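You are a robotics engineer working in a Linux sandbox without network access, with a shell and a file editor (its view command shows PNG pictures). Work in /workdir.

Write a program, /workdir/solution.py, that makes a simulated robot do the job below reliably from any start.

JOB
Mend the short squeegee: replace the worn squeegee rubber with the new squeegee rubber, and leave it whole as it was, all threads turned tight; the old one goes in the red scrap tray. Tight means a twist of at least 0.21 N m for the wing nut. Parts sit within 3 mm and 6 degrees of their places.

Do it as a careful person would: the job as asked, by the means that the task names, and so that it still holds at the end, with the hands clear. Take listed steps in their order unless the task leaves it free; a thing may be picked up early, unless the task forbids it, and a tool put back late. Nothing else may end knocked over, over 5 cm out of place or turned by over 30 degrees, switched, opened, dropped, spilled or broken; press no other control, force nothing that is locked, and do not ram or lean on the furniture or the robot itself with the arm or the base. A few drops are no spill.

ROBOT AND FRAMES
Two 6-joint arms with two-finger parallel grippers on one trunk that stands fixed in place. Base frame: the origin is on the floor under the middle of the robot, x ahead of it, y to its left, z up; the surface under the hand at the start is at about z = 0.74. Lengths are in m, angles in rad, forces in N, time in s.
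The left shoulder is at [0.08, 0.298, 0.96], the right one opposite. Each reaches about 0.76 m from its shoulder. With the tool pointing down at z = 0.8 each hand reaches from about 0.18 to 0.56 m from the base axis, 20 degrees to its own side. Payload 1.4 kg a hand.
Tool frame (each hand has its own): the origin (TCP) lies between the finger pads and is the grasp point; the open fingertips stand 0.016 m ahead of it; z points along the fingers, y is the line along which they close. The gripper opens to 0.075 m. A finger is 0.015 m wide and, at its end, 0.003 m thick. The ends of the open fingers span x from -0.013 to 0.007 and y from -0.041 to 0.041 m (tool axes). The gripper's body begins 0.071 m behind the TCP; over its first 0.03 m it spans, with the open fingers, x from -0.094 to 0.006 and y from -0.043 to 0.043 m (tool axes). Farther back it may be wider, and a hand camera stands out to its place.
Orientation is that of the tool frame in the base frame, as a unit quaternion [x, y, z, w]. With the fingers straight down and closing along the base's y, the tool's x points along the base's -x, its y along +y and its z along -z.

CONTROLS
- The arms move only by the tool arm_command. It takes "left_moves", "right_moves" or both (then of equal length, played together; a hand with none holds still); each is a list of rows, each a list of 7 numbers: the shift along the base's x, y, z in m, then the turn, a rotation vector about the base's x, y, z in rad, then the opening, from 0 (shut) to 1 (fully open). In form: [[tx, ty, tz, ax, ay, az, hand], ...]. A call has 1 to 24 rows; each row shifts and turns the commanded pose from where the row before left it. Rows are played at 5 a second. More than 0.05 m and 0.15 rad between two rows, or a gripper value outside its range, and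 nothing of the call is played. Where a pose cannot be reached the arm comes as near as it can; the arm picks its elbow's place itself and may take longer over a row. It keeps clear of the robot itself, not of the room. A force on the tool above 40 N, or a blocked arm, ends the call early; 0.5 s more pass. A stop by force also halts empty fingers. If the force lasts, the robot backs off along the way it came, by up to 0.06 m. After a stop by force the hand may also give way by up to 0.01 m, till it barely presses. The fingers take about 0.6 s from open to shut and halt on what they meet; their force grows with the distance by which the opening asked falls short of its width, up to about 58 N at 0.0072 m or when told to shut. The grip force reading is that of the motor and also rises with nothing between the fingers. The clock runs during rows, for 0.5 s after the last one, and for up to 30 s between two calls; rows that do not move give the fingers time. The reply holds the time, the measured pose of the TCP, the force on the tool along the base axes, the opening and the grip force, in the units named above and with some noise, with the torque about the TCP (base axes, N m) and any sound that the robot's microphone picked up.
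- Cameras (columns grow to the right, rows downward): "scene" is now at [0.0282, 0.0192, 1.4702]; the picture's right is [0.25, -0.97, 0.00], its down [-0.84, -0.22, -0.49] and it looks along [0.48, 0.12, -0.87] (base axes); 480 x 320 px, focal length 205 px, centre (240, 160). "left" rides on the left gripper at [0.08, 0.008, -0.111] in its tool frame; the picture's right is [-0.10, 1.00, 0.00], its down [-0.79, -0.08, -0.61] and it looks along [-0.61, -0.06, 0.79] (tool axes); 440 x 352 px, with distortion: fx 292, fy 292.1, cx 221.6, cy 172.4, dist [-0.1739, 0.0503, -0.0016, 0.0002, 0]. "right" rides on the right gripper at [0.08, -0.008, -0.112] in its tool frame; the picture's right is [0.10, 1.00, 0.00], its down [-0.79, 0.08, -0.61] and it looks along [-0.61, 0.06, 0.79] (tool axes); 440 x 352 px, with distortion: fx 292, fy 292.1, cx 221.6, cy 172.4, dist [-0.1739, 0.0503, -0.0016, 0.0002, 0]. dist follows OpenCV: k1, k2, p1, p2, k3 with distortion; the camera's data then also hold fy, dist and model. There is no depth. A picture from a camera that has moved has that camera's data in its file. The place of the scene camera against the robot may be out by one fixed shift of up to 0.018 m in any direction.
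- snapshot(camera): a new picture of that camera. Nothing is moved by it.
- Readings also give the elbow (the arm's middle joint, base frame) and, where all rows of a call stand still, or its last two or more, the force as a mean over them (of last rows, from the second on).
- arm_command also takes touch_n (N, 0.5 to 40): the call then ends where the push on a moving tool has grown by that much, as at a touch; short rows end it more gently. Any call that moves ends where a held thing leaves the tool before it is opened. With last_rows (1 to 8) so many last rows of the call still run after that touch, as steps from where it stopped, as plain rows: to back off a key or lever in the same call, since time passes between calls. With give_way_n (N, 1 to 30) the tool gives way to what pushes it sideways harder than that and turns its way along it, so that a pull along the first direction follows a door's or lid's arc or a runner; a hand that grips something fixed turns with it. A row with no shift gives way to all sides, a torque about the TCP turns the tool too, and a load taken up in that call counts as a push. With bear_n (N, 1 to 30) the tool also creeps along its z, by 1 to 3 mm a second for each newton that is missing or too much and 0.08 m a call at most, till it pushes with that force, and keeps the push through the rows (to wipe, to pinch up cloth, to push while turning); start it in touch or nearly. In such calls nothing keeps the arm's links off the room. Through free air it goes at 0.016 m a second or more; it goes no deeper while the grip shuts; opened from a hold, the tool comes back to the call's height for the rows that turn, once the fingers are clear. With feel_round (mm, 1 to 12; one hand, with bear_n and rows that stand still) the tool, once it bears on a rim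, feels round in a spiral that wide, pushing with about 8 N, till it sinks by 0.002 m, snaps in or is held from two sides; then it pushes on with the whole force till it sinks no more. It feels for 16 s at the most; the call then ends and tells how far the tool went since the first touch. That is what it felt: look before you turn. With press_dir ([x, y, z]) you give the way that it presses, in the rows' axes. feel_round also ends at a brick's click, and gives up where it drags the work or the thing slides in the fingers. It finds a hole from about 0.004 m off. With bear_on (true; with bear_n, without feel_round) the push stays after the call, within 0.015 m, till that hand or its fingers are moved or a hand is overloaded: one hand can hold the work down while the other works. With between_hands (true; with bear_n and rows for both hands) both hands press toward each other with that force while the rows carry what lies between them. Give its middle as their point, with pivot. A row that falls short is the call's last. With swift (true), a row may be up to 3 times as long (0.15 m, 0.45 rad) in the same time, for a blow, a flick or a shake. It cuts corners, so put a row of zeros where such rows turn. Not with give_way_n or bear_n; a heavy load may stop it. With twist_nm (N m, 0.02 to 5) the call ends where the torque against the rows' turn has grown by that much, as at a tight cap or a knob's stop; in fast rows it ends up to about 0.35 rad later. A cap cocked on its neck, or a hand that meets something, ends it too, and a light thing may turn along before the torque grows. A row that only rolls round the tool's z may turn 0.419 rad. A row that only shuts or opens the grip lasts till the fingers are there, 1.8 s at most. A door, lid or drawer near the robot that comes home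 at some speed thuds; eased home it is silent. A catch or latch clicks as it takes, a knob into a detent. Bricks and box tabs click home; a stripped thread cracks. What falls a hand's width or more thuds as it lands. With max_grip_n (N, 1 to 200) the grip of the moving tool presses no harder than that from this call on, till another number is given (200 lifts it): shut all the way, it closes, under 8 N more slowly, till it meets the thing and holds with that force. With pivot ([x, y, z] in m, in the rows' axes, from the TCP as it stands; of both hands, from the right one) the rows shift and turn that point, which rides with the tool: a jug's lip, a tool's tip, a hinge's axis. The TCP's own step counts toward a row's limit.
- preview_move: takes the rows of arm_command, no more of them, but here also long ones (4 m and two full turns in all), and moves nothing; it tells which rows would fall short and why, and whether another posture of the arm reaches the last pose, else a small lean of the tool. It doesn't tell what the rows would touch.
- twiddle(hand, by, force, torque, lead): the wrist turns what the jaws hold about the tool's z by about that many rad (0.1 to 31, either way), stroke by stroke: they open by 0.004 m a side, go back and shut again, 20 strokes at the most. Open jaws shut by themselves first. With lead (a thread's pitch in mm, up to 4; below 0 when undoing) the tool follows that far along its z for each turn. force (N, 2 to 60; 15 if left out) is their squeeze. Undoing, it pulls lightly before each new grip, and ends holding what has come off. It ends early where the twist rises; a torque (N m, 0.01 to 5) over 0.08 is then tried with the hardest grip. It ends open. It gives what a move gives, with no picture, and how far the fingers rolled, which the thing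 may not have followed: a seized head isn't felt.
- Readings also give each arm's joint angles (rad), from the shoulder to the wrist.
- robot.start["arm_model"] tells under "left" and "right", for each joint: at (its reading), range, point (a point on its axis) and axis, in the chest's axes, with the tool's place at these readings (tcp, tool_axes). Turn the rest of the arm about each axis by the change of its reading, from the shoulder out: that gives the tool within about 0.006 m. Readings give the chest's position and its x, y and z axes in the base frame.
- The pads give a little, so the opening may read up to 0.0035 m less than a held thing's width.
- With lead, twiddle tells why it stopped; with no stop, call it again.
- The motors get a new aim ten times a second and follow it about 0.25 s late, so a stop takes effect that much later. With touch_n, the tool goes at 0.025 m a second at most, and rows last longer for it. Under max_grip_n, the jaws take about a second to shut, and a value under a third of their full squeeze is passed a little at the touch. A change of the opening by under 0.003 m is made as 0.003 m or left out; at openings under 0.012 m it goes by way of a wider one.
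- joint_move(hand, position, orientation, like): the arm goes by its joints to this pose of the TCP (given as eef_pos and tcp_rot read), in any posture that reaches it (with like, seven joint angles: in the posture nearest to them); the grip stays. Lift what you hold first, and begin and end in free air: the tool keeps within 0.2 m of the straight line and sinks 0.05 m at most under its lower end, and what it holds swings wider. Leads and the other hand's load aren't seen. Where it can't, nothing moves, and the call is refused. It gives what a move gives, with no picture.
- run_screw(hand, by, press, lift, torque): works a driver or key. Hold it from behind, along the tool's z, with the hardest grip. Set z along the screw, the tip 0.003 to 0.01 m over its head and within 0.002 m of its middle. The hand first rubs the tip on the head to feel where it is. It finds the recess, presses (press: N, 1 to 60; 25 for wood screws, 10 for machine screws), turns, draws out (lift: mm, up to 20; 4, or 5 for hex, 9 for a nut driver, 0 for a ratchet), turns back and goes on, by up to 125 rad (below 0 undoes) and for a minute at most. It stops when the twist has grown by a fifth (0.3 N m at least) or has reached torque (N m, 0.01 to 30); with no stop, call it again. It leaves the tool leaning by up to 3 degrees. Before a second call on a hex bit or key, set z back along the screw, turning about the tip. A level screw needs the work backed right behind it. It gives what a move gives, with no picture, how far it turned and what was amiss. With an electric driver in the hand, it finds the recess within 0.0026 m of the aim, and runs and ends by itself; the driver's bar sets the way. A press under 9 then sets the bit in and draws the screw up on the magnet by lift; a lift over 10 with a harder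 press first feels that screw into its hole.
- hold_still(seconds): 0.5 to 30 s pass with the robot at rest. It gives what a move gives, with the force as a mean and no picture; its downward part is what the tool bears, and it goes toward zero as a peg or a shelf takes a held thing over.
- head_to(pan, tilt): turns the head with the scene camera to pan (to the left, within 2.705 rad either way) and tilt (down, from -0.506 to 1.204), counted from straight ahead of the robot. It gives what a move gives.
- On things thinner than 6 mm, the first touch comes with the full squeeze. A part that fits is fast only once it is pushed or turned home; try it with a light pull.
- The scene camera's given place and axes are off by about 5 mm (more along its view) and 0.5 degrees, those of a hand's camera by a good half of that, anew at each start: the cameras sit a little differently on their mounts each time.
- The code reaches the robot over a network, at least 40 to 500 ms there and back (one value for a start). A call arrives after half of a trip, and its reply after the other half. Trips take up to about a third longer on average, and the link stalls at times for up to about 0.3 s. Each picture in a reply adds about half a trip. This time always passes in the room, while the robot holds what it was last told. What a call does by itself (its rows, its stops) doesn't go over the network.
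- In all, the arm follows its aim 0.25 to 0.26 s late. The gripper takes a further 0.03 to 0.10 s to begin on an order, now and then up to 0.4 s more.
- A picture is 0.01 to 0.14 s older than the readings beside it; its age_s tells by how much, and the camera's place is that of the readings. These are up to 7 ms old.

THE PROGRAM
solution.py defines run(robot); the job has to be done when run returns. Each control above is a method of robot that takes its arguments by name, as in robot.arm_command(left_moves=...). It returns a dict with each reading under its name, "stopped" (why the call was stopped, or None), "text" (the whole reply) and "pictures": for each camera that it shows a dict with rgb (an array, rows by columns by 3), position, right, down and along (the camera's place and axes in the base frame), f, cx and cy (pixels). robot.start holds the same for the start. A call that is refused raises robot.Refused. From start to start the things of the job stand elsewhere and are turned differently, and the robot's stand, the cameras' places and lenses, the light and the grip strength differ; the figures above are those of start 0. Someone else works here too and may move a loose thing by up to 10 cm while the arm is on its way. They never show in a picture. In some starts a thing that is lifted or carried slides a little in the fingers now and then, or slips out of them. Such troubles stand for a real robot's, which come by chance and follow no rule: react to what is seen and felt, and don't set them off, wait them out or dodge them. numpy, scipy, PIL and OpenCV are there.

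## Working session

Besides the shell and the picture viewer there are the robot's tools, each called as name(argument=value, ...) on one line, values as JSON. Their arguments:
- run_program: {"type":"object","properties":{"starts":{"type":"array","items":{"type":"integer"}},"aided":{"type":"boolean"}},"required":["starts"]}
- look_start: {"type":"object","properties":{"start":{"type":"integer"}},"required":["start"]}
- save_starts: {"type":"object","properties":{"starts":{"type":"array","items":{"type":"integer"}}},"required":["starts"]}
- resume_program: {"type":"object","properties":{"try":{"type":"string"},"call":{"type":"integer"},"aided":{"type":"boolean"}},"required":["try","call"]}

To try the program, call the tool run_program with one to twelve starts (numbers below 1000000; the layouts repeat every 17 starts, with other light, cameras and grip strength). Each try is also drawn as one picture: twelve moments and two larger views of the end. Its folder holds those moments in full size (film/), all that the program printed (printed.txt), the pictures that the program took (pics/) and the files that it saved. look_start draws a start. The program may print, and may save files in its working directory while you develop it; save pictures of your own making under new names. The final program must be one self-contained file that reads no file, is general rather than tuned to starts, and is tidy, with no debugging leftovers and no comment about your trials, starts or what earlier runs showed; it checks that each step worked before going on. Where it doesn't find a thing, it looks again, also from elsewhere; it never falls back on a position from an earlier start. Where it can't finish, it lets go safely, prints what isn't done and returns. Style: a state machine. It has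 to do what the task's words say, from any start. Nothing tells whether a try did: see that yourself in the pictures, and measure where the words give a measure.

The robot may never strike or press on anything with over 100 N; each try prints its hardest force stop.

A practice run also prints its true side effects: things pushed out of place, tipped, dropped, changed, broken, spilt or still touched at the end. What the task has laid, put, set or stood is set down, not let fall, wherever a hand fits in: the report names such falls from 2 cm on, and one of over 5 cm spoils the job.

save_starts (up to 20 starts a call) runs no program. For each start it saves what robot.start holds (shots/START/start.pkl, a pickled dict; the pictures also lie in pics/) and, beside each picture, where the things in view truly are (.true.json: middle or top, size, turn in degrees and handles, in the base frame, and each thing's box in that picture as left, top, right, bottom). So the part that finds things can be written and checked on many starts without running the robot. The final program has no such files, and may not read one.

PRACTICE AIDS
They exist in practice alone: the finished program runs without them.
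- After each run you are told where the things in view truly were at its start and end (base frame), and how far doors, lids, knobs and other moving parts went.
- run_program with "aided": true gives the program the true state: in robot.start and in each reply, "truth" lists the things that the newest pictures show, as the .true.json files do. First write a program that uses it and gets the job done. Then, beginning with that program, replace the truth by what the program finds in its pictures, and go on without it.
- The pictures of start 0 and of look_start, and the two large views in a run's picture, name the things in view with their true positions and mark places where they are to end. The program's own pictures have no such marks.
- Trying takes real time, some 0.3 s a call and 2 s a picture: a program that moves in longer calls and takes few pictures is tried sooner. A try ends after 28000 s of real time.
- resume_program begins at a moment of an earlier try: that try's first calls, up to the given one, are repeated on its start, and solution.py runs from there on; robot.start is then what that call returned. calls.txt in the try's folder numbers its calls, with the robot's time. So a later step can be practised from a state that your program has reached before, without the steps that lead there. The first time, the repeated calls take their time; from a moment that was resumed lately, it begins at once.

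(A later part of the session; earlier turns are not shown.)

```bash
cd /workdir; cat src/d_arm.py
```

```text
# ---------------------------------------------------------------- the arms

class Chain:
    """The joints of one arm; its tool frames lie between the fingertips."""

    def __init__(self, model, chest):
        self.used = [i for i, axis in enumerate(model["axis"]) if np.linalg.norm(axis) > 0.5]
        self.at = np.array(model["at"])[self.used]
        self.range = np.array(model["range"])[self.used]
        self.points = apply(chest, np.array(model["point"])[self.used])
        self.axes = unit(np.array(model["axis"], float)[self.used]) @ chest[:3, :3].T
        axes = Rotation.from_matrix(np.array(model["tool_axes"]).T).as_matrix()
        self.tool = chest @ frame(model["tcp"], axes) @ frame((0, 0, TIP))

    def forward(self, q):
        T, axes, points = np.eye(4), [], []
        for axis, point, angle in zip(self.axes, self.points, q - self.at):
            axes.append(T[:3, :3] @ axis)
            points.append(apply(T, point))
            R = turn(axis * angle)
            T = T @ frame(point - R @ point, R)
        T = T @ self.tool
        return T, np.c_[np.cross(axes, T[:3, 3] - points), axes].T

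    def inverse(self, T, q):
        """The joint angles for T, from the guess q, and whether they reach it."""
        for _ in range(40):
            now, J = self.forward(q)
            e = gap(T, now)
            if abs(e).max() < 2e-5:
                return q, True
            step = np.linalg.solve(J.T @ J + 2e-6 * np.eye(6), J.T @ e)
            q = q + step * min(1.0, 0.4 / abs(step).max())
            q[2] = max(q[2], 0.05)
        return q, False


class Hand:
    """One arm. It learns from its pictures how its true poses differ from its readings."""
    # Joint offsets, sag of three joints, the work frame's place, the tool's seat against its camera.
    SPREAD = np.r_[[0.04] * 6, [0.04] * 3, [0.02] * 3, 0.004, 0.004, 0.06, [0.0008] * 3, [0.005] * 3]

    def __init__(self, robot, side):
        self.robot, self.side = robot, side
        self.sign = 1 if side == "left" else -1
        start = robot.start
        self.chain = Chain(start["arm_model"][side], frame(start["chest position"], np.array(start["chest axes"]).T))
        self.note(start)
        self.aim, self.opening = self.read, self.width
        self.mount = inv(self.read) @ View(start["pictures"][side]).read
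        self.load = None
        self.parked = False
        self.pose = np.zeros(5)
        self.forget()

    def forget(self):
        """Begins with the plain readings."""
        self.work = frame((0, 0, -BOARD_TOP))
        self.camera_shift = np.eye(4)
        self.errors, self.unread = np.zeros(len(self.SPREAD)), np.zeros(6)
        self.sights, self.tone = [], None
        self.take_pose()

    def note(self, reply):
        def value(name):
            return reply[f"{self.side}_{name}"]

        self.reply = reply
        self.read = frame(value("eef_pos"), Rotation.from_quat(value("tcp_rot")).as_matrix()) @ frame((0, 0, TIP))
        self.q = np.array(value("joint angles"))[self.chain.used]
        self.width = value("width")
        self.force = np.array(reply.get(f"{self.side}_mean force", value("ft_force")))
        self.moment = np.array(value("moment"))

    # -- readings and true poses

    def bend(self, J):
        return self.errors[:6] + np.r_[0, self.errors[6:9] * J[2, 1:4], 0, 0]

    def model(self, read, q):
        """The true pose at a reading, and its derivative by the errors."""
        plain, J = self.chain.forward(q)
        bent, K = self.chain.forward(q + self.bend(J))
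        outer = twist(self.errors[9:15]) @ self.work
        T = outer @ bent @ inv(plain) @ read @ twist(self.errors[15:])
        K = np.kron(np.eye(2), outer[:3, :3]) @ K
        lever = np.eye(6)
        lever[:3, 3:] = np.cross(T[:3, 3], np.eye(3))
        return T, np.c_[K, K[:, 1:4] * J[2, 1:4], lever, np.kron(np.eye(2), T[:3, :3])]

    def reading_for(self, T, q):
        """The reading at which the tool truly is at T, its joint angles, and whether the arm gets there."""
        bent = inv(twist(self.errors[9:15]) @ self.work) @ T @ inv(twist(self.errors[15:]))
        q, reached = self.chain.inverse(bent, q)
        now, J = self.chain.forward(q)
        q = q - self.bend(J)
        return self.chain.forward(q)[0] @ inv(now) @ bent, q, reached

    def believed(self):
        return self.model(self.read, self.q)[0]

    def where(self):
        """The tool's true pose: the readings, and what the last picture showed beyond them."""
        return nudged(self.believed(), self.unread)

    def bears(self):
        """Whether the tool presses down by more than the joints' friction shows."""
        return self.force[2] > 4.5

    def spans(self, part):
        """Whether the fingers are as far apart as the part is wide."""
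        return -0.0035 < self.width - part.width < 0.0015

    def twisting(self):
        """The torque with which the wrist strives to turn clockwise, its own friction included."""
        return (self.moment[2] - gap(self.aim, self.read)[5] * WRIST_STIFFNESS) / 2

    def learn(self, rounds=2):
        noise = np.repeat([0.001, 0.003], 3)
        for _ in range(rounds):
            A, g = np.diag(self.SPREAD ** -2.0), -self.errors / self.SPREAD ** 2
            for k, (view, q) in enumerate(self.sights):
                T, J = self.model(view.read @ inv(self.mount), q)
                e = gap(self.tool_in(view), T) / noise
                J = J / noise[:, None]
                weight = 1 / (1 + e @ e / 30) if k < len(self.sights) - 1 and len(self.sights) > 8 else 1.0
                A, g = A + weight * J.T @ J, g + weight * J.T @ e
            self.errors = self.errors + np.linalg.solve(A, g)

    def tool_in(self, view):
        return view.T @ inv(self.mount) @ self.camera_shift

    def picture(self):
        """A picture, with the camera's pose as the readings suggest it."""
        view = View(self.robot.snapshot(camera=self.side)["pictures"][self.side])
        view.T = self.model(view.read @ inv(self.mount), self.q)[0] @ inv(self.camera_shift) @ self.mount
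        view.tone = self.tone
        return view

    def calibrate_camera(self, views):
        """Finds where the fingertips are before the camera: they alone stay dark in all pictures. Tells whether it did."""
        view, image = views[-1], np.percentile([darkness(v) for v in views], 30, axis=0).astype(np.float32)
        saved, outline = view.T, finger_outline(self.width)
        view.T = self.mount
        steps, guesses = np.stack(np.meshgrid(*[np.arange(-24, 25)] * 2), -1).reshape(-1, 1, 2), []
        for depth in np.arange(-0.02, 0.0201, 0.002):
            uv, normal = outline_pixels(view, frame(self.mount[:3, 2] * depth), outline)
            contrast = sample(image, uv + steps - 2 * normal) - sample(image, uv + steps + 2 * normal)
            scores = np.clip(contrast, -30, 30).sum(1)
            aside = steps[np.argmax(scores), 0] / view.f * (inv(self.mount)[2, 3] + depth)
            guesses.append((scores.max(), frame(self.mount[:3, :3] @ np.r_[aside, depth])))
        guess = max(guesses, key=lambda g: g[0])[1]
        x, share = fit_outline([(view, image, lambda T: outline, None)], lambda y: guess @ twist(y),
                               np.repeat([0.004, 0.004], 3), (5, 3, 2, 2))
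        view.T = saved
        if share > 0.75:
            self.camera_shift = guess @ twist(x)
        return share > 0.75

    # -- reach

    def shoulder(self):
        return apply(self.work, self.chain.points[0] + (0, 0, 0.04))

    def bearing(self, point):
        """The direction from the shoulder to a point; the wrist turns equally far to both sides of it."""
        return np.arctan2(*(point[:2] - self.shoulder()[:2])[::-1])

    def cant(self, pose):
        """The small turn toward the shoulder that keeps the elbow bent at the edge of the arm's reach."""
        arm = apply(tool_frame(pose), (-0.044, 0, -0.25)) - self.shoulder()
        return unit(np.cross(arm, (0, 0, 1))) * np.clip((np.linalg.norm(arm) - 0.522) / 0.25, 0, 0.1)

    def frame_of(self, pose):
        return nudged(tool_frame(pose), np.r_[0, 0, 0, self.cant(pose)])

    def guess_joints(self, pose):
        bearing = self.bearing(pose)
        return np.array([-self.sign * (bearing - yaw_of(self.work)), 0.7, 1.3, 1.1, np.pi / 2, self.sign * (pose[3] - bearing)])

    def clearance(self, pose):
        """How far the gripper stays from the robot's trunk, and its camera from the shoulder."""
        x, z, radius = GRIPPER_BALLS.T
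        balls = apply(inv(self.work) @ tool_frame(pose), np.c_[x, 0 * x, z])
        camera = apply(tool_frame(pose), self.mount[:3, 3])
        trunk = np.linalg.norm(np.maximum(balls[:, ::2] - TRUNK_EDGE, 0), axis=1) - radius
        return min(trunk.min(), np.linalg.norm(camera - self.shoulder()) - SHOULDER_ROOM)

    def margin(self, pose):
        """How far the joints stay from their limits, the elbow from straight and the gripper from the trunk.

        Below zero, the pose is out of reach."""
        _, q, reached = self.reading_for(self.frame_of(pose), self.guess_joints(pose))
        spare = np.minimum(q - self.chain.range[:, 0], self.chain.range[:, 1] - q) - 0.05
        bend = (spare[2] - 0.1) / 4 - np.linalg.norm(self.cant(pose))
        return min(spare.min(), bend, 3 * self.clearance(pose) + 0.045) if reached else -1.0

    # -- moving

    def take_pose(self):
        """Goes on from where the tool is."""
        self.pose = np.r_[pose_of(self.where(), self.sign * (self.q[5] - self.q[0]) + yaw_of(self.work))[:4], self.pose[4]]
        self.trim = gap(self.model(self.aim, self.q)[0], self.frame_of(self.pose))

    def send(self, rows, **options):
        """Plays rows. Returns why they ended early, or None."""
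        for k in range(0, len(rows), 24):
            self.note(self.robot.arm_command(**{f"{self.side}_moves": np.asarray(rows[k:k + 24]).tolist()}, **options))
            why = self.reply["stopped"] or ("out of reach" if "out of reach" in self.reply["text"] else None)
            if why == "out of reach" and not np.asarray(rows)[:, :6].any():
                # A wrist that lags while only the jaws move is left as it stands.
                self.aim = frame(self.aim[:3, 3], self.read[:3, :3])
            elif why:
                self.note(self.robot.hold_still(seconds=0.5))
                self.aim = self.read
                self.take_pose()
                return why
        return None

    def rows_to(self, pose, trim, pace, spin):
        """The rows that lead to pose. They are rounded as the robot rounds them, so that aim stays its commanded pose."""
        delta, q, rows, back = pose - self.pose, self.q, [], frame((0, 0, -TIP))
        n = int(np.ceil(max(np.linalg.norm(delta[:3]) / pace, np.linalg.norm(delta[3:]) / spin, 1)))
        last = self.aim @ back
        lag = gap(self.reading_for(nudged(self.frame_of(self.pose), self.trim), q)[0] @ back, last)
        for s in np.arange(1, n + 1) / n:
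            aim, q, _ = self.reading_for(nudged(self.frame_of(self.pose + s * delta), self.trim + s * (trim - self.trim)), q)
            step = gap(nudged(aim @ back, -lag * (1 - s)), last)
            parts = int(np.ceil(max(np.linalg.norm(step[:3]) / 0.049, np.linalg.norm(step[3:]) / max(0.148, spin * 1.04), 1)))
            step = np.r_[(step[:3] / parts).round(4), (step[3:] / parts).round(3)]
            rows += [np.r_[step, min(1.0, self.opening / FULL_OPEN)]] * parts
            last = nudged(last, step * parts)
        self.pose, self.trim, self.aim = pose, trim, last @ inv(back)
        return rows

    def move(self, *poses, trim=None, pace=0.035, spin=0.14, rest=0, **options):
        """Goes through the poses in straight lines. Returns why it ended early, or None."""
        rows = []
        for pose in poses:
            rows += self.rows_to(np.array(pose, float), self.trim if trim is None else trim, pace, spin)
        rows += [np.r_[np.zeros(6), rows[-1][6]]] * rest
        if spin > 0.15:
            options["swift"] = True
        return self.send(rows, **options)

    def miss(self):
        return gap(self.frame_of(self.pose), self.where())

    def correct(self, pose, gain=(0.7, 0.7, 0.8)):
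        """Goes on to pose, making up for most of what the tool now misses."""
        trim = self.trim + self.miss() * np.r_[gain, 0.6, 0.6, 0.6]
        return self.move(pose, trim=np.clip(trim, -TRIM_LIMIT, TRIM_LIMIT), pace=0.004, rest=2)

    def jaws(self, opening, **options):
        self.opening = opening
        return self.send([np.r_[np.zeros(6), min(1.0, opening / FULL_OPEN)]], **options)

    def shifted(self, x=0.0, y=0.0, z=0.0, yaw=0.0):
        return self.pose + (x, y, z, yaw, 0)
```

```bash
cd /workdir; sed -n 1,340p src/g_job.py
```

```text
# ---------------------------------------------------------------- handling

class Handling(Cell):
    """Finding, taking, carrying and setting down parts, and turning nuts."""
    FEELERS = np.array([(0, 0), (0, 0), (0, 0), (0, 1), (0, -1), (1, 0), (-1, 0), (0, 2), (0, -2)]) * 0.001

    def __init__(self, robot):
        super().__init__(robot)
        self.holder = Holder()
        self.bar = Slab("clamp bar", "dark", BAR_HALF, 0.0, RUBBER_TOP)
        self.old = Slab("worn rubber", "orange", RUBBER_HALF, RUBBER_HOLE_X, PLATE_TOP)
        self.new = Slab("new rubber", "green", RUBBER_HALF, RUBBER_HOLE_X)
        self.tray = Tray()
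        self.nuts = [Nut(1), Nut(-1)]
        self.nuts[0].twin, self.nuts[1].twin = self.nuts[::-1]
        self.failed_grips = Counter()

    # -- finding

    def find(self, part, holding=None):
        """Looks for a part from more and more places round where it was last seen. Returns the picture that shows it."""
        grid = [np.array([x, y]) for x in (-0.17, -0.08, 0.02) for y in np.arange(-0.3, 0.31, 0.1)]
        for place in [part.T[:2, 3]] + sorted(grid, key=lambda p: np.linalg.norm(p - part.T[:2, 3]))[:12]:
            if holding:
                hand, pose = holding, np.r_[place, holding.pose[2:]]
            else:
                hand = min(self.hands, key=lambda h: np.linalg.norm(place - h.shoulder()[:2]) + 0.04 * h.parked)
                lean = LEAN if place[0] > BOARD_FRONT else -LEAN
                pose = np.r_[min(place[0], 0.05), place[1], 0.1, hand.bearing(place), lean]
            with suppress(OutOfReach):
                self.travel(hand, self.within_reach(hand, pose), None if holding else FULL_OPEN)
            view = self.look_past_load(hand)
            if part.spot([view], 0.14 + np.linalg.norm(place - part.T[:2, 3])):
                return view
        raise Trouble(f"the {part.name} was not found")

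    def find_again(self, part):
        """Finds a lost part. A slab is looked at along its length as well, which tells its height and how it leans."""
        view = self.find(part)
        grip = self.plan(part, part.T, part.T) if isinstance(part, Slab) else None
        if grip:
            self.travel(grip.hand, self.within_reach(grip.hand, grip.pose(part.T, 0.075 - part.T[2, 3])), FULL_OPEN)
            part.lost = True
            part.spot([view, self.look(grip.hand)], 0.04)
            part.lost = False

    def look_past_load(self, hand):
        view = self.look(hand)
        if hand.load:
            hand.load.follow(view)
            view.hidden = view.hidden | hand.load.cover(view)
        return view

    def room(self, part, T, share=1.0):
        """The gap between the nearest other thing and the open fingers round the part at T, over that share of its length."""
        def spine(thing, F, span=1.0):
            if isinstance(thing, Nut):
                return F[None, :2, 3]
            return apply(F @ thing.middle, np.outer(np.linspace(-span, span, 17), thing.half * (0, 1, 0)))[:, :2]

        others = [(spine(p, p.T), p.opening / 2) for p in (self.bar, self.old, self.new, self.tray, *self.nuts) if p is not part]
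        others += [(spine(self.bar, frame((x, 0, 0))), 0.025) for x in (-RUBBER_HOLE_X, HANDLE_X)]
        own = spine(part, T, share)[:, None]
        return min(np.linalg.norm(own - points, axis=-1).min() - half for points, half in others) - part.opening / 2

    def free_places(self, part):
        """Frames on the bare board before the squeegee, clear of the other parts, the handiest first.

        Nuts go where the long parts need not pass over them: to the outer row or, where that is too near the robot,
        to the end of the inner row that is away from the tray."""
        if isinstance(part, Nut):
            wish = OUTER_ROW, 0.06 * part.end
            if apply(inv(self.hands[0].work), (*wish, 0))[0] < NEAREST_PLACE:
                wish = INNER_ROW, -0.18 * np.sign(self.tray.T[1, 3]) + 0.03 * part.end
            places = [frame((x, y, 0)) for x in (OUTER_ROW, INNER_ROW) for y in np.arange(-0.21, 0.22, 0.03)]
        else:
            wish = INNER_ROW, 0.0
            places = [frame((x - part.middle[0, 3], y, 0)) for x in (INNER_ROW, OUTER_ROW) for y in np.arange(-0.24, 0.25, 0.04)]
        return sorted((T for T in places if self.room(part, T) > 0.008), key=lambda T: np.linalg.norm(T[:2, 3] - wish))

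    # -- taking

    def holding(self, part):
        return next((hand for hand in self.hands if hand.load is part), None)

    def goal_for(self, grip, part, goal):
        """A nut may face any way at its goal: it is turned to suit the wrist."""
        if isinstance(part, Nut):
            return flat_frame(*goal[:3, 3], grip.hand.bearing(goal[:3, 3]) - grip.angle)
        return goal

    def plan(self, part, T, goal):
        """The best grip for bringing the part from T to goal, or None."""
        def ease(grip):
            ends = (T, self.goal_for(grip, part, goal))
            poses = [grip.pose(F, up) for F in ends for up in (0, max(0.0, CARRY_HEIGHT - F[2, 3]))]
            return min(0.14, *(grip.hand.margin(p) for p in poses))

        def cost(grip):
            return grip.cost + 0.015 * grip.hand.parked + 0.04 * self.failed_grips[part, grip.kind]

        grips = [(grip, ease(grip)) for hand in self.hands for grip in part.grips(hand)]
        return max((g for g in grips if g[1] > 0), key=lambda g: g[1] - cost(g[0]), default=(None,))[0]

    def close_in(self, grip, part):
        """Brings the open fingers round the part, looking on the way. Tells whether the part stayed where it was."""
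        hand, tolerance = grip.hand, np.array([0.002, 0.002, 0.0014])
        self.travel(hand, grip.pose(part.T, part.height + 0.018), part.opening)
        earlier = []
        for k, above in enumerate([part.height + 0.003] + [0] * 9):
            before, view = part.T, self.look(hand)
            part.lost = not part.spot(earlier + [view])
            if isinstance(part, Slab) and apart(part.T, before) > 0.008:
                part.T, part.lost = before, True
            if part.lost or apart(part.T, before) > 0.008:
                return False
            if k < 2 and isinstance(part, Nut):
                earlier = [view]
            pose = grip.pose(part.T, above)
            off = gap(hand.frame_of(pose), view.tool)
            if k > 1 and (abs(off[:3]) < tolerance * (1 + (k - 2) / 8)).all():
                return True
            if k > 1 and hand.force[2] > HARD_PUSH and off[2] < -0.002:
                self.keep_place(hand)
                (self.push_flat if self.leans(part, 4 * DEG) else self.draw_clear)(part)
                return False
            self.check(hand, hand.correct(pose, np.array([0.7, 0.7, 0.8]) / max(1, k / 4)))
        raise Trouble(f"the fingers did not get round the {part.name}")

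    def leans(self, part, angle):
        """Whether a loose slab leans on something, or stands on its edge."""
        return (isinstance(part, Slab) and abs(part.roll()) > angle
                and np.linalg.norm((part.T @ part.middle - part.middle)[:2, 3]) > 0.005)

    def push_flat(self, part):
        """Pushes a slab from behind its upper edge, so that it slides off what it leans on or tips to its freer side."""
        grip = self.plan(part, part.T, part.T)
        if grip is None:
            raise Trouble(f"the {part.name} is out of reach")
        hand, flat, side = grip.hand, level(part.T @ part.middle), np.sign(part.roll())
        cos, sin = np.cos(part.roll()), abs(np.sin(part.roll()))
        if cos * part.width < sin * part.height:
            side = max((-1, 1), key=lambda s: self.room(part, flat @ frame((-s * part.width / 2, 0, 0)) @ inv(part.middle)))
        edge, top = part.half[::2] @ (cos, sin), part.half[::2] @ (sin, cos)
        behind, beyond = (np.r_[apply(flat, (side * x, 0, top - 0.75 * part.height)), grip.pose(part.T)[3:]]
                          for x in (edge + 0.009, edge - 0.025))
        part.lost = True
        self.travel(hand, behind + (0, 0, 0.02, 0, 0), 0.002)
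        self.look(hand)
        self.check(hand, hand.correct(behind + (0, 0, 0.012, 0, 0)))
        beyond[2] += max(0.0, self.lower(hand, behind))
        self.check(hand, hand.move(beyond, pace=0.003, rest=1))

    def draw_clear(self, part):
        """Makes room for the fingers: they hook behind one end of a slab and draw it past what it lies against."""
        def merit(option):
            hook, T = option
            sound = (T @ part.middle)[0, 3] > BOARD_FRONT + 0.03 and min(hook.hand.margin(hook.pose(F)) for F in (part.T, T)) > 0
            return min(self.room(part, T, 0.5), 0.004) - 0.02 * apart(T, part.T) if sound else -1.0

        if isinstance(part, Nut) or part.T[2, 3] > 0.004:
            raise Trouble(f"something bars the fingers' way to the {part.name}")
        options = [(part.hook(hand, side), part.T @ frame((0, side * far, 0)))
                   for hand in self.hands for side in (-1, 1) for far in np.arange(0.04, 0.15, 0.02)]
        hook, T = max(options, key=merit)
        if merit((hook, T)) == -1.0:
            raise Trouble(f"the {part.name} cannot be drawn clear")
        hand = hook.hand
        self.travel(hand, hook.pose(part.T, 0.025), 0.008)
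        self.look(hand)
        if self.lower(hand, hook.pose(part.T)) < 0.003:
            self.check(hand, hand.move(hook.pose(T), pace=0.005, rest=1))
            self.check(hand, hand.move(hook.pose(T) + 0.008 * np.r_[unit(part.T[:3, 3] - T[:3, 3]), 0, 0], rest=1))
            part.T = T
        part.lost = True

    def pick(self, part, goal):
        """Takes the part with a hand that can bring it to goal, and lifts it. Returns that hand."""
        if self.holding(part):
            return self.holding(part)
        for k in range(7):
            if part.lost:
                self.find_again(part)
            grip = self.plan(part, part.T, goal)
            if k < 4 and self.leans(part, 10 * DEG):
                self.push_flat(part)
            elif grip is None:
                self.hand_over(part, goal)
            elif self.take(grip, part):
                self.rise(grip.hand, CARRY_HEIGHT + GRIP_HEIGHT)
                return grip.hand
        raise Trouble(f"the {part.name} could not be taken")

    def take(self, grip, part):
        """Grips the part, unless it has moved meanwhile. Tells whether it did."""
        hand = grip.hand
        try:
            if not self.close_in(grip, part):
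                return False
            self.check(hand, hand.jaws(0, max_grip_n=FULL_GRIP))
            if not hand.spans(part):
                raise Trouble(f"the grip missed the {part.name}")
        except Trouble:
            self.failed_grips[part, grip.kind] += 1
            part.lost = True
            raise
        part.take(self.look(hand))
        hand.load = part
        self.keep_place(hand)
        return True

    def keep_place(self, hand):
        """Makes the place where the tool has come to rest its commanded one, with no push to either side."""
        hand.pose = np.r_[hand.where()[:3, 3], hand.pose[3:]]
        hand.trim = np.r_[-hand.unread[:3], hand.trim[3:]]

    def hand_over(self, part, goal):
        """Brings a part to a place from which the other hand can take it on to goal."""
        for place in self.free_places(part):
            if self.plan(part, part.T, place) and self.plan(part, place, goal):
                return self.set_down(self.pick(part, place), place)
        part.lost = True
        raise Trouble(f"the {part.name} is out of reach")

    # -- placing

    def pose_for(self, hand, goal, z=None):
        """The hand's pose that puts its load at goal, or over it at the height z."""
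        part = hand.load
        goal = flat_frame(*goal[:2, 3], goal[2, 3] if z is None else z, yaw_of(goal))
        if isinstance(part, Nut):
            goal = flat_frame(*goal[:3, 3], hand.bearing(goal[:3, 3]) - yaw_of(inv(part.held)))
        return pose_of(goal @ inv(part.held), hand.bearing(goal[:3, 3]))

    def let_go(self, hand):
        part, hand.load = hand.load, None
        part.T = level(hand.where() @ part.held)
        self.keep_place(hand)
        self.check(hand, hand.jaws(hand.width + 0.011))
        self.check(hand, hand.move(hand.shifted(z=0.012), pace=0.003, rest=1))
        return part

    def set_down(self, hand, goal):
        """Carries the load to goal, lowers it until it rests, and lets go."""
        part = hand.load
        self.travel(hand, self.pose_for(hand, goal, goal[2, 3] + 0.025))
        known = part.follow(self.look(hand)) and hand.spans(part)
        self.check(hand, hand.correct(self.pose_for(hand, goal, goal[2, 3] + 0.012)))
        self.check(hand, hand.correct(self.pose_for(hand, goal, goal[2, 3] + (0.005 if known else 0.011))))
        self.lower(hand, self.pose_for(hand, goal, goal[2, 3] - 0.0015))
        self.let_go(hand)
        part.T = flat_frame(*part.T[:2, 3], goal[2, 3], yaw_of(part.T))
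        if not part.spot([self.look(hand)]):
            part.lost = True

    def set_aside(self, part):
        hand = self.holding(part)
        for place in self.free_places(part):
            if hand.margin(self.pose_for(hand, place)) > 0.02 if hand else part.lost or self.plan(part, part.T, place):
                return self.set_down(self.pick(part, place), place)
        raise Trouble(f"there is no free place for the {part.name}")

    def measure_studs(self, hand, end, foot):
        """Finds the stud at that end, or both for 0, from across and from along the squeegee."""
        for height in (0.07, 0.085):
            views = []
            for yaw in (0, -hand.sign * np.pi / 2):
                self.travel(hand, self.within_reach(hand, (0, end * STUD_Y, height, yaw, LEAN)), FULL_OPEN)
                views.append(self.look(hand))
            if all(view.sure for view in views) and self.holder.spot(views, (end,) if end else (-1, 1), foot):
                return
        raise Trouble("the studs were not made out")

    def enter_studs(self, hand, end):
        """Brings the holes of the load onto the tops of the studs; where it lands on them, it tries again a little aside."""
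        part = hand.load
        for feeler in self.FEELERS:
            goal = self.holder.stud(end) @ frame((*feeler, 0))
            self.rise(hand, CARRY_HEIGHT + GRIP_HEIGHT)
            self.check(hand, hand.move(self.pose_for(hand, goal, STUD_TOP + 0.016), pace=0.004))
            self.check(hand, hand.move(self.pose_for(hand, goal, STUD_TOP + 0.011), pace=0.004, rest=2))
            for z in (0.008, 0.0045, 0.0015, -0.003):
                if not part.follow(self.look(hand)) and z > 0.004 or not hand.spans(part):
                    return False
                if hand.force[2] > HARD_PUSH:
                    break
                self.check(hand, hand.correct(self.pose_for(hand, goal, STUD_TOP + z), (0.8, 0.8, 0.8)))
            if self.lower(hand, self.pose_for(hand, goal, STUD_TOP - 0.005)) < 0.003:
                hand.pose[:2] -= feeler
                return True
        return False

    def slide_home(self, hand, end, seat):
        """Lowers the load down the studs; while it catches on their collars, it is eased up and lowered a little aside.

        Returns how far above its seat it stays."""
        part = hand.load
        for k in range(8):
            aside = 0.0005 * np.sqrt(k) * np.array([np.cos(2.4 * k), np.sin(2.4 * k), 0])
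            goal = self.holder.stud(end) @ flat_frame(*aside, 0.5 * DEG * np.sin(k))
            pose = self.pose_for(hand, goal, seat - 0.0015)
            if k:
                self.keep_place(hand)
                self.check(hand, hand.move(hand.shifted(z=0.005), rest=1))
                self.check(hand, hand.correct(np.r_[pose[:2], hand.pose[2], pose[3:]], (0.8, 0.8, 0)))
            self.lower(hand, pose)
            part.follow(self.look(hand))
            short = apply(part.T, part.holes)[:, 2].max() - seat
            if short < 0.004:
                break
        return short

    def put_on_studs(self, part, end, seat):
        """Lowers a part over the stud at that end, or over both for 0, until it rests at the height seat."""
        if not self.holding(part):
            grip = self.plan(part, part.T, self.holder.stud(end, seat))
            self.measure_studs(grip.hand if grip else min(self.hands, key=lambda h: h.parked), end, min(seat, BAR_TOP))
        hand = self.pick(part, self.holder.stud(end, seat))
        if not end:
            self.travel(hand, self.pose_for(hand, self.holder.stud(0) @ frame((-0.04, 0, 0)), CARRY_HEIGHT))
            part.follow(self.look(hand))
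        self.travel(hand, self.pose_for(hand, self.holder.stud(end), CARRY_HEIGHT))
        if not self.enter_studs(hand, end):
            self.set_aside(part)
            raise Trouble(f"the {part.name} did not go onto the studs and was set down")
        if self.slide_home(hand, end, seat) > 0.012:
            raise Trouble(f"the {part.name} sticks on the studs")
        self.let_go(hand)
        part.T = flat_frame(*self.holder.stud(end)[:2, 3], seat, yaw_of(part.T))
        return hand

    def press_down(self, hand, part, seat):
        """Presses a slab that hangs on the studs down with the fingertips, nearer to the stud at which it is higher."""
        heights, lookout = apply(part.T, part.holes)[:, 2], np.r_[hand.pose[:2], STUD_TOP, hand.pose[3:]]
        point = apply(self.holder.T, (0.002, np.clip(5 * (heights[1] - heights[0]), -0.015, 0.015), heights.max() + part.height))
        self.travel(hand, np.r_[point + (0, 0, 0.015), hand.pose[3:]], 0.004)
        self.look(hand)
        self.check(hand, hand.correct(np.r_[point + (0, 0, 0.006), hand.pose[3:]]))
        self.lower(hand, np.r_[point[:2], seat + part.height - 0.002, hand.pose[3:]])
        self.travel(hand, lookout, part.opening)
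```

```bash
cd /workdir; sed -n 340,680p src/g_job.py
```

```text
        self.travel(hand, lookout, part.opening)

    # -- turning nuts

    def turning_hand(self, nut):
        def ease(hand):
            p = self.holder.stud(nut.end, THREAD_START)[:3, 3]
            margins = [hand.margin(np.r_[p, hand.bearing(p) + a, LEAN]) for a in (-np.pi / 2, 0, np.pi / 2)]
            return min(0.14, *margins) - 0.015 * hand.parked

        return max(self.hands, key=ease)

    def nut_pose(self, hand, nut, angle, above=0.0):
        """The hand's pose at the nut on its stud, turned by angle from the middle of the wrist's range."""
        x, y, z = nut.T[:3, 3]
        return np.array([x, y, max(z + 0.004, BAR_TOP + 0.0055) + above, hand.bearing(nut.T[:3, 3]) + angle, LEAN])

    def gauge(self, hand, nut):
        """Measures how high a nut sits on its stud and how its wings stand, from two sides.

        Returns the wrist's own friction in turning clockwise from the one to the other."""
        self.travel_short(hand, self.nut_pose(hand, nut, np.pi / 3, 0.018))
        views, drag = [self.look(hand)], []
        for angle in (0, -np.pi / 6, -np.pi / 3):
            self.check(hand, hand.move(self.nut_pose(hand, nut, angle, 0.018), rest=2))
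            drag.append(hand.twisting())
        views.append(self.look(hand))
        T = flat_frame(*self.holder.stud(nut.end)[:2, 3], (BAR_TOP + THREAD_START) / 2, yaw_of(nut.T))
        T, fit = nut.match(views, T, 0.003, np.pi / 2, 0.004)
        if fit < 0.22:
            raise Trouble("the wing nut was not seen on its stud")
        nut.T = T
        nut.wound = T[2, 3] if T[2, 3] < THREAD_START - 0.0007 else max(nut.wound, min(T[2, 3], THREAD_START))
        return np.mean(drag)

    def travel_short(self, hand, pose):
        """Goes to a pose above a nut, directly where the hand is at that nut already."""
        if hand.parked or np.linalg.norm(hand.pose[:2] - pose[:2]) > 0.012:
            return self.travel(hand, pose, SWING_OPEN)
        self.ease_open(hand, SWING_OPEN)
        self.check(hand, hand.move(np.r_[pose[:3], hand.pose[3:]], pace=0.006))
        self.check(hand, hand.move(pose, spin=0.3, rest=1))

    def ease_open(self, hand, opening):
        """Takes the push and most of the twist off whatever the fingers grip, and opens them."""
        self.keep_place(hand)
        self.check(hand, hand.move(hand.shifted(z=-0.001, yaw=0.6 * gap(hand.read, hand.aim)[5])))
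        self.check(hand, hand.jaws(opening, max_grip_n=FULL_GRIP))

    def strokes(self, hand, nut, sense, count):
        """Grips a nut by its hub count times over, and yields each time the angle by which the wrist can turn it.

        The sense is 1 for undoing and -1 for doing up. The hand bears down, and grips hard only where the nut may be
        tight, so that the squeegee stays flat in its cleats."""
        begin = np.clip(wrap(sense * (yaw_of(nut.T) - hand.bearing(nut.T[:3, 3])) + 0.2, np.pi) - 0.2, -np.pi / 2, np.pi / 2)
        self.check(hand, hand.move(self.nut_pose(hand, nut, sense * begin, 0.018), spin=0.3))
        self.check(hand, hand.move(self.nut_pose(hand, nut, sense * begin, 0.008), pace=0.004, rest=1))
        self.look(hand)
        self.check(hand, hand.correct(self.nut_pose(hand, nut, sense * begin)))
        trim = hand.trim
        for k in range(count):
            pose = self.nut_pose(hand, nut, sense * begin)
            if k:
                self.ease_open(hand, SWING_OPEN)
                above = self.nut_pose(hand, nut, sense * begin, 0.005 - trim[2])
                way = np.r_[above[:3], hand.pose[3:]], above, pose
                self.check(hand, hand.move(*way, trim=trim, pace=0.004, spin=0.35, rest=2))
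            self.settle(hand, pose)
            trim = hand.trim
            self.check(hand, hand.jaws(0, max_grip_n=FULL_GRIP if nut.T[2, 3] < BAR_TOP + PITCH else LIGHT_GRIP))
            if not hand.spans(nut):
                raise Trouble("the grip missed the hub of the wing nut")
            self.keep_place(hand)
            self.check(hand, hand.move(hand.shifted(z=-BEAR_DOWN)))
            yield np.pi / 2 - begin
            begin = -np.pi / 2

    def settle(self, hand, pose):
        """Corrects the hand's place until it is close enough to pose for a grip."""
        for k in range(9):
            off = abs(hand.miss()[:3]) / (0.0018, 0.0018, 0.0013)
            if off.max() < 1 + k / 10:
                return
            if off.max() > 7:
                break
            self.check(hand, hand.correct(pose, np.array([0.7, 0.7, 0.8]) / (1 + k / 6)))
        raise Trouble("the hand did not come to rest at the wing nut")

    def swing(self, hand, nut, angle, **options):
        """Turns the gripped nut about its stud, and follows its thread. Returns why it ended early, or None."""
        arm, climb, start = hand.where()[:3, 3] - nut.T[:3, 3], angle * PITCH / (2 * np.pi), hand.pose
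        poses = [start + np.r_[(turn((0, 0, s * angle)) - np.eye(3)) @ arm + (0, 0, s * climb), s * angle, 0]
                 for s in np.linspace(0, 1, int(abs(angle) / 0.7) + 2)[1:]]
        why = hand.move(*poses, **options)
        nut.wound = (nut.wound if angle > 0 else nut.T[2, 3]) + (hand.pose[3] - start[3]) * PITCH / (2 * np.pi)
        nut.T = flat_frame(*nut.T[:2, 3], np.clip(nut.wound, BAR_TOP, THREAD_START), hand.pose[3])
        return why

    def undo(self, hand, nut, height):
        """Undoes a nut by half turns until it is wound up to that height."""
        nut.snug = False
        for angle in self.strokes(hand, nut, 1, 20):
            self.check(hand, self.swing(hand, nut, angle, spin=0.33, rest=1))
            if nut.wound > height:
                break

    def run_down(self, hand, nut, count):
        """Does a nut up briskly by half turns. Tells whether it ran freely."""
        return not any(self.swing(hand, nut, -angle, spin=0.3, rest=1, twist_nm=TIGHT * 0.8)
                       for angle in self.strokes(hand, nut, -1, count))

    def tighten(self, hand, nut, drag):
        """Does a nut up in steps that grow shorter as the twist rises. Tells whether it became tight.

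        A nut that keeps turning under load is left for a fresh grip, which tells its twist more truly."""
        spare, loaded = TIGHT / 4, 0.0
        for left in self.strokes(hand, nut, -1, 5):
            while left > 1e-6:
                step = min(left, 5 * DEG if nut.snug else np.clip(0.9 * spare / NUT_STIFFNESS + 2 * DEG, 4 * DEG, 35 * DEG))
                self.check(hand, self.swing(hand, nut, -step, rest=2))
                torque = hand.twisting() - drag
                left, spare = left - step, min(TIGHT - torque, spare + 0.12)
                loaded = loaded + step if torque > TIGHT / 3 else 0.0
                if spare < 0 or loaded > 70 * DEG:
                    print(f"the wing nut holds a twist of {torque:.2f} N m")
                    nut.snug = True
                    return spare < 0
        return False

    def make_tight(self, nut):
        """Turns a nut on its stud until it is down and holds the twist."""
        hand = self.turning_hand(nut)
        drag = self.gauge(hand, nut)
        for _ in range(7):
            free = 0 if nut.snug else int((nut.T[2, 3] - BAR_TOP - 0.0007) / PITCH * 2)
            stiff = not self.run_down(hand, nut, free) if free > 1 else self.tighten(hand, nut, drag)
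            drag = self.gauge(hand, nut)
            down = nut.T[2, 3] < BAR_TOP + 0.0012
            nut.snug = nut.snug and down
            if stiff and not down:
                self.undo(hand, nut, nut.wound + 2 * PITCH)
                raise Trouble("the wing nut binds before it is down")
            if stiff and free <= 1:
                return
        raise Trouble("the wing nut does not become tight")


# ---------------------------------------------------------------- the job

class Job(Handling):
    """The state machine. Each state does one step, checks it, and names the next state."""
    STEPS = {"survey_bench": "find the squeegee and the parts", "unscrew_nut": "unscrew the wing nuts",
             "remove_nut": "take the wing nuts off", "remove_bar": "take the clamp bar off",
             "scrap_old": "put the worn rubber in the scrap tray", "fit_new": "fit the new rubber",
             "fit_bar": "put the clamp bar back", "fit_nut": "put the wing nuts back",
             "tighten_nut": "tighten the wing nuts", "try_nuts": "check that both wing nuts are tight",
             "inspect": "check the mended squeegee"}
    TRIES = 8

    def __init__(self, robot):
        super().__init__(robot)
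        self.state, self.nut = "survey_bench", self.nuts[0]
        self.mended = False
        self.tries = Counter()
        # A picture that cannot be evaluated fails its step like any other trouble.
        self.setbacks = (Trouble, robot.Refused, ValueError, IndexError, cv2.error)

    def run(self):
        while self.state in self.STEPS and self.tries[self.state, self.nut.end] < self.TRIES:
            self.step()
        self.finish()

    def step(self):
        self.tries[self.state, self.nut.end] += 1
        print(f"step: {self.STEPS[self.state]}")
        try:
            self.state = getattr(self, self.state)()
        except self.setbacks as trouble:
            print(f"failed: {trouble}")
            for hand in self.hands:
                self.attempt(self.free_hand, hand)

    def attempt(self, action, hand):
        try:
            action(hand)
        except self.setbacks as trouble:
            print(f"the {hand.side} hand: {trouble}")

    def free_hand(self, hand):
        """Frees a hand that has no load from whatever it grips, and takes it up."""
        if not hand.load and hand.opening < 0.01:
            self.ease_open(hand, min(FULL_OPEN, max(hand.width + 0.012, 0.03)))
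        self.rise(hand, CARRY_HEIGHT + GRIP_HEIGHT)

    def unload_here(self, hand):
        """Lowers the load until it rests on whatever is under it, and lets go."""
        self.lower(hand, np.r_[hand.pose[:2], BENCH_TOP, hand.pose[3:]])
        self.let_go(hand)

    def finish(self):
        """Leaves the hands empty and clear, and tells how far the job has got."""
        for hand in self.hands:
            for unload in (lambda h: self.set_aside(h.load), self.unload_here):
                if hand.load:
                    self.attempt(unload, hand)
            if not hand.parked:
                self.attempt(self.park, hand)
        if self.state == "done":
            print("done: the new rubber is clamped, both wing nuts are tight, and the worn rubber is in the scrap tray")
        else:
            print("not done: " + "; ".join(self.STEPS[name] for name in self.steps_left()))

    def steps_left(self):
        names = list(self.STEPS)
        if self.mended:
            return list(dict.fromkeys([self.state, "inspect"]))
        other_nut_waits = (self.state, self.nut) in (("remove_nut", self.nuts[0]), ("tighten_nut", self.nuts[1]))
        return names[names.index(self.state) - other_nut_waits:]

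    # -- states

    def survey_bench(self):
        for hand in self.hands:
            hand.forget()
            if self.board.views and not hand.parked:
                self.park(hand)
        self.board = Board()
        self.find_squeegee_from_afar()
        self.survey()
        for part in (self.new, self.tray):
            part.lost = True
            if not part.spot(self.board.views, 0.36):
                self.find(part)
        return "unscrew_nut"

    def unscrew_nut(self):
        nut = self.nut
        hand = self.turning_hand(nut)
        for _ in range(5):
            self.gauge(hand, nut)
            if nut.wound > THREAD_CLEARED:
                return "remove_nut"
            self.undo(hand, nut, THREAD_CLEARED)
        raise Trouble("the wing nut does not come free")

    def remove_nut(self):
        self.set_aside(self.nut)
        if self.nut is self.nuts[0]:
            self.nut = self.nuts[1]
            return "unscrew_nut"
        return "remove_bar"

    def remove_bar(self):
        self.set_aside(self.bar)
        return "scrap_old"

    def place_in_tray(self):
        T = self.tray.T @ frame((-self.old.middle[0, 3], 0, TRAY_FLOOR))
        return min((T, self.old.turned(T)), key=lambda F: abs(wrap(yaw_of(F) - yaw_of(self.old.T))))

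    def scrap_old(self):
        hand = self.pick(self.old, self.place_in_tray())
        for k in range(5):
            before, views = self.tray.T, []
            for shift in ((-0.07, 0.04, 0) if k else -0.08 * unit(before[:3, 3]), (0, 0, 0)):
                self.travel(hand, self.within_reach(hand, self.pose_for(hand, frame(shift) @ self.place_in_tray(), CARRY_HEIGHT)))
                views.append(self.look_past_load(hand))
            if not self.tray.spot(views):
                self.find(self.tray, hand)
            elif apart(self.tray.T, before) < 0.01:
                break
        else:
            raise Trouble("the scrap tray was not made out")
        if hand.margin(self.pose_for(hand, self.place_in_tray())) < 0:
            self.set_aside(self.old)
            raise Trouble("the scrap tray is out of reach with this grip")
        self.set_down(hand, self.place_in_tray())
        if not self.tray.holds(self.old):
            raise Trouble("the worn rubber does not lie in the scrap tray")
        return "inspect" if self.mended else "fit_new"

    def fit_slab(self, part, seat):
        """Puts a slab on its seat. A rubber overhangs the holder, and may tip a little until the bar lies on it."""
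        hand = self.put_on_studs(part, 0, seat)
        for _ in range(6):
            seen = part.spot([self.look(hand)], 0.03)
            off = gap(part.T, self.holder.stud(0, seat))
            if not seen or abs(off[:2]).max() > 0.005:
                break
            if (abs(off[2:5]) < (0.004, 3 * DEG, 9 * DEG)).all():
                return
            self.press_down(hand, part, seat)
        raise Trouble(f"the {part.name} does not lie on its seat")

    def fit_new(self):
        self.fit_slab(self.new, PLATE_TOP)
        return "fit_bar"

    def fit_bar(self):
        self.fit_slab(self.bar, RUBBER_TOP)
        self.nut = self.nuts[1]
        return "fit_nut"

    def fit_nut(self):
        self.put_on_studs(self.nut, self.nut.end, THREAD_START)
        return "tighten_nut"

    def tighten_nut(self):
        self.make_tight(self.nut)
        if self.nut is self.nuts[1]:
            self.nut = self.nuts[0]
            return "fit_nut"
        return "try_nuts"

    def try_nuts(self):
        for nut in self.nuts[::-1]:
            self.make_tight(nut)
        return "inspect"

    def inspect(self):
        self.mended = True
        for part in (self.bar, self.tray, self.old):
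            self.find(part)
        if apart(self.bar.T, self.holder.stud(0, RUBBER_TOP)) > 0.008:
            raise Trouble("the squeegee is not where it was")
        return "done" if self.tray.holds(self.old) else "scrap_old"


def run(robot):
    Job(robot).run()
```

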